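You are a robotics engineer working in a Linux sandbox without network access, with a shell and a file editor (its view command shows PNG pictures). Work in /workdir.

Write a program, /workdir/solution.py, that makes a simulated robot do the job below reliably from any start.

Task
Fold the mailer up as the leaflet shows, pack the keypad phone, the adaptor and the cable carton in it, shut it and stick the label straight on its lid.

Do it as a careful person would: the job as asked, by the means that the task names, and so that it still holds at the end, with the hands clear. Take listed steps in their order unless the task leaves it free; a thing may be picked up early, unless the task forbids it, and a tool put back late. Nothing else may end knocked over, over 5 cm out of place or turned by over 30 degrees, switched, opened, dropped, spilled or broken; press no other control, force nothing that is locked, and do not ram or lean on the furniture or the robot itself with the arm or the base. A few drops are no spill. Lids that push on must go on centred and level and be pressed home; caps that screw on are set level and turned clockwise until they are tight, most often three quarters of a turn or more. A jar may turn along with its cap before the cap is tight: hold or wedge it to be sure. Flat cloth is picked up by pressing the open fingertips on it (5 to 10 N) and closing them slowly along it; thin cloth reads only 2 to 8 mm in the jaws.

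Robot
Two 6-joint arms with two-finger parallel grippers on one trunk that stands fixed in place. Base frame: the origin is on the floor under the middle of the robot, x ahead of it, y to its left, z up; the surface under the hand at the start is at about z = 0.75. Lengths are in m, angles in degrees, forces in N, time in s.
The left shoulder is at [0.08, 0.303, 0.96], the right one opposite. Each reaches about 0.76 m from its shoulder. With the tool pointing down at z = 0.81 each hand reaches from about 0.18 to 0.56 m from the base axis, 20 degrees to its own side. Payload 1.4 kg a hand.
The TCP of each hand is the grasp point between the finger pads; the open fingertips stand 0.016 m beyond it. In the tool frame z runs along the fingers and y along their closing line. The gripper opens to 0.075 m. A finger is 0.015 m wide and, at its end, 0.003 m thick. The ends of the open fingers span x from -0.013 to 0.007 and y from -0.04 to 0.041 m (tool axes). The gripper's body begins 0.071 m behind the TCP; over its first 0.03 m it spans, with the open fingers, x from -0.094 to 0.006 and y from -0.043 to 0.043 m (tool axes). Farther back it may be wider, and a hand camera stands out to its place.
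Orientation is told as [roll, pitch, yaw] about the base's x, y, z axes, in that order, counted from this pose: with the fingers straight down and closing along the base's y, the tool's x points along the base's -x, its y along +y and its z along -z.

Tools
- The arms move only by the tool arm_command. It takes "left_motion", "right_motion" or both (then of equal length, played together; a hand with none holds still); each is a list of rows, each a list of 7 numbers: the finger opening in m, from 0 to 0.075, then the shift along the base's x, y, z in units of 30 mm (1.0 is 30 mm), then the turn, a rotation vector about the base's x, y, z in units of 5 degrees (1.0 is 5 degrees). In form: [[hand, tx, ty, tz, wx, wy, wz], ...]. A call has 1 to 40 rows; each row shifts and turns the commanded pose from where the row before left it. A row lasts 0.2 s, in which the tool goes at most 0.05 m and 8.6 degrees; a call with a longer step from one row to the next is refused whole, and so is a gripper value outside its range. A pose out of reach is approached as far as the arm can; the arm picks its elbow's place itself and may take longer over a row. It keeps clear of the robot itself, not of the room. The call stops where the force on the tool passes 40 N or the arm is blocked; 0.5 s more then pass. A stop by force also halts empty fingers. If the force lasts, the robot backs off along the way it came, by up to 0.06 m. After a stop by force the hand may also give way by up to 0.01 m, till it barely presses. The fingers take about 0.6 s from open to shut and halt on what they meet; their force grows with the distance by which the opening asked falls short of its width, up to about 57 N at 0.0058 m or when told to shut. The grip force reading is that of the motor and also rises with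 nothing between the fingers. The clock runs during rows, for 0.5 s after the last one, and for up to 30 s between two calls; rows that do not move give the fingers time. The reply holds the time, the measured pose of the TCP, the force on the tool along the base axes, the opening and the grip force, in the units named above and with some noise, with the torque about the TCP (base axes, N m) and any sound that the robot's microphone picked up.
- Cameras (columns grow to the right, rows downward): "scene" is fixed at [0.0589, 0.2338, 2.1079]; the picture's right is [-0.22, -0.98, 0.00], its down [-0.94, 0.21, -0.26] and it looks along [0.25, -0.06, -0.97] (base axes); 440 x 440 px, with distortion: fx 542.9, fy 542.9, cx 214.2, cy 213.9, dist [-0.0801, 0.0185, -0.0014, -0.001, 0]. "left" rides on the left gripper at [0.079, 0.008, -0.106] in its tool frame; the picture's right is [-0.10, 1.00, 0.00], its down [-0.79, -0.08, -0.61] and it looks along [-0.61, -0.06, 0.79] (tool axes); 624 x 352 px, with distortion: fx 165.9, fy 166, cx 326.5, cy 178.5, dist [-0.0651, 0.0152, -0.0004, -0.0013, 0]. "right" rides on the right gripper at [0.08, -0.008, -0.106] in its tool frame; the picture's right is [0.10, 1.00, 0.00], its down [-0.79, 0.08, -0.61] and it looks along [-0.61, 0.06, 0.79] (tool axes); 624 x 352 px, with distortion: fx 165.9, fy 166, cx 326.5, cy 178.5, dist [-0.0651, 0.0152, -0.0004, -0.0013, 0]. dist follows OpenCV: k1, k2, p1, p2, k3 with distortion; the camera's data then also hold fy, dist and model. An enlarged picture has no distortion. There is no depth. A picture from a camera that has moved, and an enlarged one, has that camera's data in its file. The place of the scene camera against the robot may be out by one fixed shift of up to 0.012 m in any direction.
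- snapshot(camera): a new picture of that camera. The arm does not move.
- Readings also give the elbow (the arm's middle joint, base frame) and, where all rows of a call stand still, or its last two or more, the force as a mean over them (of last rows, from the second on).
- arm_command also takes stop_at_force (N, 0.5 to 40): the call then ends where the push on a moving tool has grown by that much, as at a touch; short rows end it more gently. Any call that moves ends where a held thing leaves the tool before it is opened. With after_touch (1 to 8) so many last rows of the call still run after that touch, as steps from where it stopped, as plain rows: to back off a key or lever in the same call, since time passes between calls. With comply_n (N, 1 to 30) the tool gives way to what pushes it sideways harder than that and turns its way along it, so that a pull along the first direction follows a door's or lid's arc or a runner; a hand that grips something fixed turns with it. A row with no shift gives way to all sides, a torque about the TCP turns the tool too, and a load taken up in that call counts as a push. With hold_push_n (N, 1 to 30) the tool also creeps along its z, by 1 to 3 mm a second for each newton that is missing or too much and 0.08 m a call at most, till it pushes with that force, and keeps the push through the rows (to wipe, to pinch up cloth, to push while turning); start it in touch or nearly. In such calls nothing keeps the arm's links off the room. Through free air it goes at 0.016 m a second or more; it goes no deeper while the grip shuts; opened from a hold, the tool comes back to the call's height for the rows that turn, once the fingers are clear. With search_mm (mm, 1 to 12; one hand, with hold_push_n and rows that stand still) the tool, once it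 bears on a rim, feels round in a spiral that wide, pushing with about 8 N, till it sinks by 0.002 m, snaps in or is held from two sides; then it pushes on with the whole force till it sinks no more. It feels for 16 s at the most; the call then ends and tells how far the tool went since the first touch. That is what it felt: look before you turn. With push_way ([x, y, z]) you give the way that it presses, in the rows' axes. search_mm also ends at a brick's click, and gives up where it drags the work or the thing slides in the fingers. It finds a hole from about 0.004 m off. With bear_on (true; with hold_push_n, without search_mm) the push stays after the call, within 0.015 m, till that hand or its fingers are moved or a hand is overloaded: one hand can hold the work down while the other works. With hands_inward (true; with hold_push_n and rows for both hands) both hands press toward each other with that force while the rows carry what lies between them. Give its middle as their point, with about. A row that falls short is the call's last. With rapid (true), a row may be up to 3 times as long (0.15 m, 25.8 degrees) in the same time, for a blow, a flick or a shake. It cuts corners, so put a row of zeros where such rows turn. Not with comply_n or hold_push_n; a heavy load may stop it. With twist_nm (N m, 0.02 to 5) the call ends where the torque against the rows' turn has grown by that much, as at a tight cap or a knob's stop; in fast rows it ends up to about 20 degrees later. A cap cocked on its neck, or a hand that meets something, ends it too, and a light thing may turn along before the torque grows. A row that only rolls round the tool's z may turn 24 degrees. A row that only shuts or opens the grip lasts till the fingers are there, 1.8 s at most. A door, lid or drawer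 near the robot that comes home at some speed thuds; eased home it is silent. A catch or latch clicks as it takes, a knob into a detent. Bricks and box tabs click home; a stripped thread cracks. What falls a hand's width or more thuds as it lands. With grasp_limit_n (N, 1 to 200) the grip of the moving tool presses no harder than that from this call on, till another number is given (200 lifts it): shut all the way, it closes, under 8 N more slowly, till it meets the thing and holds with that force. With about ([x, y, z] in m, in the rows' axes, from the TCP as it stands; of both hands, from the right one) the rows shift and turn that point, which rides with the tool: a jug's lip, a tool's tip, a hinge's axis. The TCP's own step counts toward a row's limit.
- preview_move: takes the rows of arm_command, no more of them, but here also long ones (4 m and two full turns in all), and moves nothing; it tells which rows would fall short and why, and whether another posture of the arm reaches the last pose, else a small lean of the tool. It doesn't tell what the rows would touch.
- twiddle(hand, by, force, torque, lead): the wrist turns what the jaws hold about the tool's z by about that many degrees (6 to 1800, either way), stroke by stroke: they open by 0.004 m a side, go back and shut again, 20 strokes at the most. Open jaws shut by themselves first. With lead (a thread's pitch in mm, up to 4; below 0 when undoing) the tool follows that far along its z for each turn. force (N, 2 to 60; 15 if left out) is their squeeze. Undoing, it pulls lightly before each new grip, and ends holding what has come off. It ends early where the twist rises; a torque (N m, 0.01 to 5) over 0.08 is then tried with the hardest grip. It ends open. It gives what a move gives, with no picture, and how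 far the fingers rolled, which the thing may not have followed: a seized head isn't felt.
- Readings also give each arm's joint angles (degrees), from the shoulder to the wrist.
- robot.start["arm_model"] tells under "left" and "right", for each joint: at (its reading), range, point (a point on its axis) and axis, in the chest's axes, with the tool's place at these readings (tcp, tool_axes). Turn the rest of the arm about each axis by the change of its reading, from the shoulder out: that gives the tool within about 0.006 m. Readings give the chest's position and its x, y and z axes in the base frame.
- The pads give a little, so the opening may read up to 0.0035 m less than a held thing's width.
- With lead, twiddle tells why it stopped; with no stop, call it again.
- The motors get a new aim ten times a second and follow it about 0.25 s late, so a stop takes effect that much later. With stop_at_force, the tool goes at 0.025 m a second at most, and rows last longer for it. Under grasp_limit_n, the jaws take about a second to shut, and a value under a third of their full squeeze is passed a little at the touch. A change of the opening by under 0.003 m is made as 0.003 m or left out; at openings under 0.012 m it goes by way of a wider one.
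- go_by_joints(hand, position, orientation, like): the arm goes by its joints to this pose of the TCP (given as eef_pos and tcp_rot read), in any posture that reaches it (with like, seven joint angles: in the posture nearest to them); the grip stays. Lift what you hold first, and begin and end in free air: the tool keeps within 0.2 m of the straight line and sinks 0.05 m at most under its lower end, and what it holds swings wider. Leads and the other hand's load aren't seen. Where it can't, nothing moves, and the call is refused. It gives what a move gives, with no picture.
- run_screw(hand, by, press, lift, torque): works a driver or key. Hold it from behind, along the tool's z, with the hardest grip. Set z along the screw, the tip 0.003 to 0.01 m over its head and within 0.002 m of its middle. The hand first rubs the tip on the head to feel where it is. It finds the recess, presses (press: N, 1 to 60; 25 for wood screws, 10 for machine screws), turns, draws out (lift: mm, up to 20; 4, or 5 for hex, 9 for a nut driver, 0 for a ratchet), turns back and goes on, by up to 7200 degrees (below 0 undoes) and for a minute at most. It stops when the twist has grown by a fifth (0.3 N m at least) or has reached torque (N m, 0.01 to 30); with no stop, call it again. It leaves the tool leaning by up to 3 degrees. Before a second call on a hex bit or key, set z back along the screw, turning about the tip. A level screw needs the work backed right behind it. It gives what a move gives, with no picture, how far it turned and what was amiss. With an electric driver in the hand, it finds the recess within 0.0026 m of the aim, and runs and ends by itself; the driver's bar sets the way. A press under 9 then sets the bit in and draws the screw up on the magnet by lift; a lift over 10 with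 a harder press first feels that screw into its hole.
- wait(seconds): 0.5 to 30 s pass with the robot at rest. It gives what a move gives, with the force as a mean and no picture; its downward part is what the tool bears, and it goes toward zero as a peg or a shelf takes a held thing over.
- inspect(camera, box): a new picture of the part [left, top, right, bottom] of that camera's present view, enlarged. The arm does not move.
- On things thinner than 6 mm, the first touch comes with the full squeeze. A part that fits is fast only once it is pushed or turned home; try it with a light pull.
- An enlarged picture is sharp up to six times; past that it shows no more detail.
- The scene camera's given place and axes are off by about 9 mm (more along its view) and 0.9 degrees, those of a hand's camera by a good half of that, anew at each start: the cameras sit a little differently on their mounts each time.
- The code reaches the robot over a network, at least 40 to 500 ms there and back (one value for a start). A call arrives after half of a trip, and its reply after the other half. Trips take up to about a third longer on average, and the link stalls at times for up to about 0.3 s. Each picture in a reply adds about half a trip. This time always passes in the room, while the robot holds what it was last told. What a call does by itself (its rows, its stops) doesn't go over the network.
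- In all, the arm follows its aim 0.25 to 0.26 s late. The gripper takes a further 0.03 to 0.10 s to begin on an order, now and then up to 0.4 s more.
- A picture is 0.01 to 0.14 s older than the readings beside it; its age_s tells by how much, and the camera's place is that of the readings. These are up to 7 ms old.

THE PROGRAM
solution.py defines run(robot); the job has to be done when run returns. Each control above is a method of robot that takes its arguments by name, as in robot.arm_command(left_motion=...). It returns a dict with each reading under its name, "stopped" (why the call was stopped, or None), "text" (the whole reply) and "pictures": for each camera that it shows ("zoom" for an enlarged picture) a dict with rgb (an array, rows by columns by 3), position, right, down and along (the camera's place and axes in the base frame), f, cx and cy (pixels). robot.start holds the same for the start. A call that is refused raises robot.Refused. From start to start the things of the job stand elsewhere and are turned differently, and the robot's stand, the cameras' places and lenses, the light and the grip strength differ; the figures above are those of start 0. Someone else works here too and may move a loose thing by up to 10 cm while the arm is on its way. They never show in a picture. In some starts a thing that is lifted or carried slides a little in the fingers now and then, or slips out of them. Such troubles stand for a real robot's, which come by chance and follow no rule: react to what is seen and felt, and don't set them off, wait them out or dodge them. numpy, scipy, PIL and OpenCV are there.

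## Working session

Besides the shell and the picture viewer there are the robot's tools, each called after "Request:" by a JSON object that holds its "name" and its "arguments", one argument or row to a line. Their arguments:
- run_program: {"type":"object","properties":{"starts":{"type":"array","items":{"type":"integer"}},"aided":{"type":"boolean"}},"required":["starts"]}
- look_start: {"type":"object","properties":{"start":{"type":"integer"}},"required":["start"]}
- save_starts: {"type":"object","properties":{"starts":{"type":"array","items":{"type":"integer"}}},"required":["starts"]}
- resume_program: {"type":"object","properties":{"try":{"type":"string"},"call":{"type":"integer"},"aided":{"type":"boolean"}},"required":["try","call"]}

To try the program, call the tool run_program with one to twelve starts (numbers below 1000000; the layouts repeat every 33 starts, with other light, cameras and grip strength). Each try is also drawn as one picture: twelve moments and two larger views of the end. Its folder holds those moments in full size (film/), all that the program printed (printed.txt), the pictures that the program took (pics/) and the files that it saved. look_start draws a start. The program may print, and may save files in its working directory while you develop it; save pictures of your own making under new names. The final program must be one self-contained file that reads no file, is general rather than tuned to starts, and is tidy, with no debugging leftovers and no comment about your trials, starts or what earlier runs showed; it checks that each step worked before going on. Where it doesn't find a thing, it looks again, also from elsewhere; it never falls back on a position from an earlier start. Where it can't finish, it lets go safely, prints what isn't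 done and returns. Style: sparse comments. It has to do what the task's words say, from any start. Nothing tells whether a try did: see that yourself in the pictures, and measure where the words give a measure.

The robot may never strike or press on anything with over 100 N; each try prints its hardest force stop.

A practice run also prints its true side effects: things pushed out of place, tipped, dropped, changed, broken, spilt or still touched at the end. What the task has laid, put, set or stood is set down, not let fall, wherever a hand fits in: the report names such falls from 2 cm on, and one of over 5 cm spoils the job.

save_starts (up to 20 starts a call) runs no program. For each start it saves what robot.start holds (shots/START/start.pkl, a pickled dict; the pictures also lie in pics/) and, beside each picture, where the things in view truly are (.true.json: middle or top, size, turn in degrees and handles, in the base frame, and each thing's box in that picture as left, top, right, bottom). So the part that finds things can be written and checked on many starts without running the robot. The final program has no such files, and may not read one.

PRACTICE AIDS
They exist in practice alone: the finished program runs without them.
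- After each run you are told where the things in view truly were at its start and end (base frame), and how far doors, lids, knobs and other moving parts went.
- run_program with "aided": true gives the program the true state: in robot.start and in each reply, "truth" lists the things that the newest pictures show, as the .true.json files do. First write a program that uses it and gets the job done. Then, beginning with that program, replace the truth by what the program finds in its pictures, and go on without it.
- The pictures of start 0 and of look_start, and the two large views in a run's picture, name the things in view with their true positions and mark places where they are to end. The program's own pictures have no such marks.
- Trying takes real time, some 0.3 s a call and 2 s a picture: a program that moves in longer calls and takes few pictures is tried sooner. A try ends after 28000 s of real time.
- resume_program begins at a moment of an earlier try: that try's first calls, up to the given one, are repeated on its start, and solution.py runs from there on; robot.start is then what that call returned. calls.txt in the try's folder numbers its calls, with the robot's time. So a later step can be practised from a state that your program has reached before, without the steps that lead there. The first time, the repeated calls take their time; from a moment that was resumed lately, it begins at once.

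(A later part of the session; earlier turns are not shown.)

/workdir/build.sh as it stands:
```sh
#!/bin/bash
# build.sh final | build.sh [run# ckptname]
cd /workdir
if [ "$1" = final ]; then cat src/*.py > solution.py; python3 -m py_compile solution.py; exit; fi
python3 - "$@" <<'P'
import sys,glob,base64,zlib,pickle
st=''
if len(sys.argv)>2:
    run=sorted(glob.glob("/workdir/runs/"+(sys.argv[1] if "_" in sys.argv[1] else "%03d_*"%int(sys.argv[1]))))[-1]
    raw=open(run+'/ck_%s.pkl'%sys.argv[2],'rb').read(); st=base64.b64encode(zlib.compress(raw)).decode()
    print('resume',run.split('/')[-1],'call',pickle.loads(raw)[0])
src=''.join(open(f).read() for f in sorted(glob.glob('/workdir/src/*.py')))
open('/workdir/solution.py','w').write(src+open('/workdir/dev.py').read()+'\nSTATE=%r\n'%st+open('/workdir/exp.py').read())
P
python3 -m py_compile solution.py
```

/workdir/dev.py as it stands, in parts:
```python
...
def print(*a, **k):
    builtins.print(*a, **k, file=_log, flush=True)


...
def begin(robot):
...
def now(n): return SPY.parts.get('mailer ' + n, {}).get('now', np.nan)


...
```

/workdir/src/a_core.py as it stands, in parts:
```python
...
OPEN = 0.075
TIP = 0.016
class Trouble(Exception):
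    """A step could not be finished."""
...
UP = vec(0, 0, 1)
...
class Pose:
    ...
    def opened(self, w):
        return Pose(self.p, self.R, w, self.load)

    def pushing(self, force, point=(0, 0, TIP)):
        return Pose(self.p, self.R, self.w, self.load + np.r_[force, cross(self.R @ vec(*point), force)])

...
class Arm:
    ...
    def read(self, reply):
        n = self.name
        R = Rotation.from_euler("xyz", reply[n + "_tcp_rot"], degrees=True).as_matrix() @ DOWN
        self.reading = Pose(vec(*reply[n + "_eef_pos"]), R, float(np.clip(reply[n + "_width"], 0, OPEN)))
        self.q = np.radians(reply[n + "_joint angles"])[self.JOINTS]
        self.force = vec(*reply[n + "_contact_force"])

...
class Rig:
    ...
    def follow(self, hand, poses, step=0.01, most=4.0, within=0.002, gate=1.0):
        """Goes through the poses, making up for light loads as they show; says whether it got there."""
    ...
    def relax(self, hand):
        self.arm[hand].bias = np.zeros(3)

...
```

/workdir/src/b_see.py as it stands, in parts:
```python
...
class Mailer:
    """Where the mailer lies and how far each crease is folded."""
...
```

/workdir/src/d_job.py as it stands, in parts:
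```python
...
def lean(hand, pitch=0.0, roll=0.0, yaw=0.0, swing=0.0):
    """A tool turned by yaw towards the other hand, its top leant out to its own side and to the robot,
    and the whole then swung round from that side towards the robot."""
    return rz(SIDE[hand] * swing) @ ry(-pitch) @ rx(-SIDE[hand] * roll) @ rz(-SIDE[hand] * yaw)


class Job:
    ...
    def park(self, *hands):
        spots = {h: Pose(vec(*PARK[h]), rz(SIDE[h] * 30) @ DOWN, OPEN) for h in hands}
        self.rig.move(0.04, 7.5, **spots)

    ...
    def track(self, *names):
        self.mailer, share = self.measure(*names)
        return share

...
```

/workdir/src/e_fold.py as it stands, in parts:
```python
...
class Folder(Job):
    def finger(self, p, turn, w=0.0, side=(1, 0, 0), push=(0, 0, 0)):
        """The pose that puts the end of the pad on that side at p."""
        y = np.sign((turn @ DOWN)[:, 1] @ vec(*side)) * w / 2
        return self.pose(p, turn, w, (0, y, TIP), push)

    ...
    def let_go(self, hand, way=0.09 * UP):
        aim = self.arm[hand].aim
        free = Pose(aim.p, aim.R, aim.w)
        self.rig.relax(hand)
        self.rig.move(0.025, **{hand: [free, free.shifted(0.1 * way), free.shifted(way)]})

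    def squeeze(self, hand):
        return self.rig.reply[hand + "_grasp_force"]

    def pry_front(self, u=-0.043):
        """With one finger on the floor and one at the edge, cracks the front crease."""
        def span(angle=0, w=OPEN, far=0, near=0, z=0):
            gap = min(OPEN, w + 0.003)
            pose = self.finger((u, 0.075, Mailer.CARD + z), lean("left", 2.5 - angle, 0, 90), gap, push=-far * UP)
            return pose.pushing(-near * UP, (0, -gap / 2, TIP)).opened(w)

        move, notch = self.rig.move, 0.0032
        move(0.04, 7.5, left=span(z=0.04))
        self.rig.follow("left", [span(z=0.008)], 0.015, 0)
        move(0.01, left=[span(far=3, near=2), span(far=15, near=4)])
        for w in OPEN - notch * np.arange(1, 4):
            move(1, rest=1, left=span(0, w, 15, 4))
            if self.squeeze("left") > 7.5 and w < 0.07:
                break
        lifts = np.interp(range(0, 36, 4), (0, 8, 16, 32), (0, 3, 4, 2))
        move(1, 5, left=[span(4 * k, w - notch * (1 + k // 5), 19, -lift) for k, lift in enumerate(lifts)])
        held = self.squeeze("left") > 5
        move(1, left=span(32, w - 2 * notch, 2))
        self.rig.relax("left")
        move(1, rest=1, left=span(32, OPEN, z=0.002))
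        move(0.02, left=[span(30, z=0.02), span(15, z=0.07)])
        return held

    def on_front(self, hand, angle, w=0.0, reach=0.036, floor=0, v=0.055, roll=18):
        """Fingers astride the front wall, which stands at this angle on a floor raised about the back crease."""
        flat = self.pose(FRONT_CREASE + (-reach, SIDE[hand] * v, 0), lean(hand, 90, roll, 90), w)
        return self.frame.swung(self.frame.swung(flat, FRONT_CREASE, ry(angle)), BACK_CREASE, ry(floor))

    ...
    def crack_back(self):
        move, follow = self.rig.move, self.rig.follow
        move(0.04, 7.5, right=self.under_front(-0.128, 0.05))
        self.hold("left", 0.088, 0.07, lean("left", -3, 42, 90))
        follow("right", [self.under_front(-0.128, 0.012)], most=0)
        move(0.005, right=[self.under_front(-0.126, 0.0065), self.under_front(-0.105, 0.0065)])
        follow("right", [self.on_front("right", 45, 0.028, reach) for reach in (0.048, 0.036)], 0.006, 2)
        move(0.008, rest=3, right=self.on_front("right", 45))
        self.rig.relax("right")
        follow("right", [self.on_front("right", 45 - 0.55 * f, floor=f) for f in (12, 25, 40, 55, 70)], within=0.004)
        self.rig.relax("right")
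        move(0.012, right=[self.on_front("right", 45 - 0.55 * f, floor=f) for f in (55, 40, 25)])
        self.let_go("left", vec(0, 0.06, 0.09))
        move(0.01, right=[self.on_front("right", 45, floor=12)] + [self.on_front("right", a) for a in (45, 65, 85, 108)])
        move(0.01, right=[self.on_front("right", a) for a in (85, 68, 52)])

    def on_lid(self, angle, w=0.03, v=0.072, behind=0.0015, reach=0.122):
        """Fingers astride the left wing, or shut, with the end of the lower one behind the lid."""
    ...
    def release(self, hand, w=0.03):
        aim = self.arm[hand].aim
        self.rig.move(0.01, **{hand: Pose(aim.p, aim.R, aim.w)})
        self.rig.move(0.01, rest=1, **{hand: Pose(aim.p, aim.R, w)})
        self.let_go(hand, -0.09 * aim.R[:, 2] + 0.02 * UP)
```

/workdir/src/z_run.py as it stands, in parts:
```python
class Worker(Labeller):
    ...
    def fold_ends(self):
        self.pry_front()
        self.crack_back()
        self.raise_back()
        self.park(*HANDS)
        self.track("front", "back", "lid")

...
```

```bash
cd /workdir; python3 - <<'P'
s=open('src/e_fold.py').read()
a=s.index('    def pry_front'); b=s.index('    def on_front')
s=s[:a]+'''    def pry_front(self, u=-0.043):
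        """With one finger on the floor and one at the edge, cracks the front crease; says how far the edge came along."""
        def span(angle=0, w=OPEN, far=0, near=0, z=0):
            gap = min(OPEN, w + 0.003)
            pose = self.finger((u, 0.06, Mailer.CARD + z), lean("left", 2.5 - angle, 0, 90), gap, push=(far / 8, 0, -far))
            return pose.pushing(-near * UP, (0, -gap / 2, TIP)).opened(w)

        move, reached = self.rig.move, 0
        move(0.04, 7.5, left=span(z=0.04))
        self.rig.follow("left", [span(z=0.008)], 0.015, 0)
        move(0.01, left=[span(far=3, near=2), span(far=15, near=4)])
        for w in OPEN - 0.0032 * np.arange(1, 5):
            move(1, rest=1, left=span(0, w, 17, 4))
            if self.squeeze("left") > 7:
                break
        for angles in ((8, 16, 22), (28, 34)):
            move(1, 8.4, left=[span(angle, w, 19, -4) for angle in angles])
            if self.squeeze("left") < 1.5:
                break
            reached = angles[-1]
        self.rig.relax("left")
        move(0.01, left=[span(angles[-1], w), span(angles[-1], w, z=0.006), span(25, z=0.02), span(10, z=0.07)])
        return reached

'''+s[b:]
open('src/e_fold.py','w').write(s)
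P
cat > exp.py <<'E'
def run(robot):
    j=begin(robot)
    for k in range(4):
        r=j.pry_front(); print('fw',now('front wall')); j.track()
        if now('front wall')>14: break
E
./build.sh 080_start22 place_blank
```

```text
resume 080_start22 call 86
```

Request:
{"name": "resume_program", "arguments": {
  "try": "080_start22",
  "call": 86,
  "aided": true
}}

```text
start 22: the program ran to its end; ended at 192 s after 22 calls; force stops 0; side effects: none; picture: runs/084_start22/film.png
truly, at the start (base frame, m): mailer middle [0.383, -0.005, 0.751], turned -96.0 degrees; keypad phone middle [0.407, 0.303, 0.758], turned 165.0 degrees; mailer inside top [0.387, -0.005, 0.753], turned -96.0 degrees; adaptor middle [0.557, 0.204, 0.761], turned -84.0 degrees; cable carton middle [0.68, 0.129, 0.759], turned 166.0 degrees; label middle [0.544, -0.313, 0.825], turned -106.0 degrees; mailer right front ear middle [0.287, -0.111, 0.751], turned to -0.0 degrees (shut 90.0, open 0.0); mailer right outer wall middle [0.369, -0.132, 0.751], turned to -0.0 degrees (shut 90.0, open 0.0); mailer right wall top middle [0.365, -0.166, 0.751], turned to 0.0 degrees (shut 90.0, open 0.0); mailer front wall middle [0.299, 0.005, 0.751], turned to -0.0 degrees (shut 90.0, open 0.0); mailer right inner wall middle [0.361, -0.2, 0.751], turned to 0.0 degrees (shut 90.0, open 0.0); mailer right back ear middle [0.454, -0.13, 0.751], turned to 0.0 degrees (shut 90.0, open 0.0); mailer back wall middle [0.468, -0.014, 0.751], turned to -0.0 degrees (shut 90.0, open 0.0); mailer left front ear middle [0.313, 0.12, 0.751], turned to -0.0 degrees (shut 90.0, open 0.0); mailer left wall top middle [0.401, 0.157, 0.751], turned to 0.0 degrees (shut 90.0, open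 0.0); mailer left inner wall middle [0.405, 0.191, 0.751], turned to 0.0 degrees (shut 90.0, open 0.0)
truly, at the end (base frame, m): mailer middle [0.387, -0.032, 0.752], turned -84.0 degrees; keypad phone middle [0.407, 0.303, 0.758], turned 165.0 degrees; mailer inside top [0.391, -0.031, 0.753], turned -84.0 degrees; adaptor middle [0.557, 0.204, 0.761], turned -84.0 degrees; cable carton middle [0.68, 0.129, 0.759], turned 166.0 degrees; label middle [0.544, -0.313, 0.825], turned -106.0 degrees; mailer left front ear middle [0.292, 0.075, 0.76], turned to 0.0 degrees (shut 90.0, open 0.0); mailer front wall middle [0.304, -0.041, 0.76], turned to 15.7 degrees (shut 90.0, open 0.0); mailer left outer wall middle [0.373, 0.095, 0.752], turned to 0.0 degrees (shut 90.0, open 0.0); mailer left wall top middle [0.369, 0.13, 0.752], turned to -0.0 degrees (shut 90.0, open 0.0); mailer left inner wall middle [0.366, 0.164, 0.752], turned to -0.0 degrees (shut 90.0, open 0.0); mailer right front ear middle [0.317, -0.156, 0.76], turned to 0.0 degrees (shut 90.0, open 0.0); mailer left back ear middle [0.458, 0.093, 0.752], turned to 0.0 degrees (shut 90.0, open 0.0); mailer back wall middle [0.472, -0.022, 0.751], turned to 0.0 degrees (shut 90.0, open 0.0); mailer right outer wall middle [0.401, -0.158, 0.752], turned to 0.0 degrees (shut 90.0, open 0.0); mailer right wall top middle [0.405, -0.193, 0.752], turned to -0.0 degrees (shut 90.0, open 0.0)
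truly, parts that move: mailer right front ear turns from 90 (shut) to 0 (open) degrees: -0 at the start, -0 to -0 on the way, 0 at the end; mailer right outer wall turns from 90 (shut) to 0 (open) degrees: -0 at the start, -0 to 0.2 on the way, 0 at the end; mailer right wall top turns from 90 (shut) to 0 (open) degrees: 0 at the start, 0 to 0 on the way, -0 at the end; mailer front wall turns from 90 (shut) to 0 (open) degrees: -0 at the start, -0 to 37.8 on the way, 15.7 at the end; mailer right inner wall turns from 90 (shut) to 0 (open) degrees: 0 at the start, 0 to 0 on the way, -0 at the end; mailer right back ear turns from 90 (shut) to 0 (open) degrees: 0 at the start, 0 to 0.1 on the way, 0.1 at the end; mailer back wall turns from 90 (shut) to 0 (open) degrees: -0 at the start, -0 to -0 on the way, 0 at the end; mailer left front ear turns from 90 (shut) to 0 (open) degrees: -0 at the start, -0 to -0 on the way, 0 at the end
```

```bash
cd /workdir; cat $(ls -d runs/* | tail -1)/log.txt
```

```text
87 pry_front+8 L[-84 60 40] F[-1 3 0] w75 m[10 -4 1] 0 
88 follow+5 L[-85 62 10] F[0 -1 1] w75 m[10 -4 1] 0 
89 follow+5 L[-83 62 7] F[-1 1 0] w75 m[10 -4 1] 0 
90 follow+5 L[-79 62 8] F[0 -1 0] w75 m[10 -4 1] 0 
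91 follow+5 L[-80 60 10] F[0 0 -2] w75 m[10 -4 1] 0 
92 pry_front+10 L[-81 61 -2] F[-3 -2 20] w75 m[10 -4 1] 0 
93 pry_front+12 L[-81 61 -3] F[-2 -1 22] w73 g5 m[10 -4 1] 0 
94 pry_front+12 L[-81 62 -2] F[-4 -2 21] w72 g21 m[10 -4 1] 0 
95 pry_front+16 L[-77 61 12] F[-4 1 15] w70 g8 m[10 -4 1] 0 fw=24
96 pry_front+16 L[-72 61 19] F[-2 0 15] w68 m[10 -4 1] 0 fw=12
97 pry_front+21 L[-83 60 78] F[3 -2 -1] w75 m[10 -3 2] 0 fw=12
   .pry_front 22
fw 12.5
   .measure {} 0.77 (0.375 -0.029 7) [-0.0, 0.0]
   track [375. -29.] 6.8 {} 0.77
98 seen m[10 -3 2] 0 fw=12
99 pry_front+8 L[-83 62 41] F[1 -3 0] w75 m[10 -3 2] 0 fw=12
100 follow+5 L[-84 62 9] F[1 0 1] w75 m[10 -3 2] 0 fw=12
101 follow+5 L[-82 63 7] F[-1 3 0] w75 m[10 -3 2] 0 fw=12
102 follow+5 L[-81 61 8] F[1 0 0] w75 m[10 -3 2] 0 fw=12
103 pry_front+10 L[-82 62 -2] F[-4 -1 21] w75 m[10 -3 1] 0 fw=12
104 pry_front+12 L[-80 63 -3] F[-4 -1 22] w72 m[10 -3 1] 0 fw=12
105 pry_front+12 L[-79 63 -3] F[-4 0 21] w70 g11 m[10 -3 1] -1 fw=12
106 pry_front+16 L[-75 62 12] F[-3 0 17] w69 m[10 -3 1] -1 fw=38
107 pry_front+21 L[-81 60 77] F[2 -2 0] w75 m[12 -5 2] -1 fw=16
   .pry_front 0
fw 15.7
   .measure {} 0.77 (0.377 -0.029 7) [0.0, 0.0]
   track [377. -29.] 6.6 {} 0.77
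108 seen m[10 -4 2] -1 fw=16
```

```bash
cd /workdir; python3 - <<'P'
s=open('src/e_fold.py').read()
s=s.replace('''cracks the front crease; says how far the edge came along."""''','''cracks the front crease; says whether the edge came along."""''')
s=s.replace("move, reached = self.rig.move, 0\n","move, held = self.rig.move, False\n")
s=s.replace("            reached = angles[-1]\n","            held = True\n").replace("        return reached\n","        return held\n")
s=s.replace('''    def pry_front(''','''    def pinches(self, hand):
        return self.arm[hand].reading.w > 0.001

    def pry_front(''')
s=s.replace('''        self.rig.relax("right")
        follow("right", [self.on_front("right", 45 - 0.55''','''        self.rig.relax("right")
        if not self.pinches("right"):
            self.release("right")
            self.let_go("left")
            self.park("right")
            return False
        follow("right", [self.on_front("right", 45 - 0.55''')
s=s.replace('''for a in (85, 68, 52)])
''','''for a in (85, 68, 52)])
        return True
''')
open('src/e_fold.py','w').write(s)
s=open('src/z_run.py').read()
s=s.replace('''        self.pry_front()
        self.crack_back()
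''','''        for attempt in range(8):
            lifted = self.pry_front()
            self.track()
            if (lifted or attempt % 2) and self.crack_back():
                break
        else:
            raise Trouble("the front wall could not be lifted")
''')
open('src/z_run.py','w').write(s)
P
echo 'def run(robot): steps(robot)' > exp.py; ./build.sh
```

```text
(no output)
```

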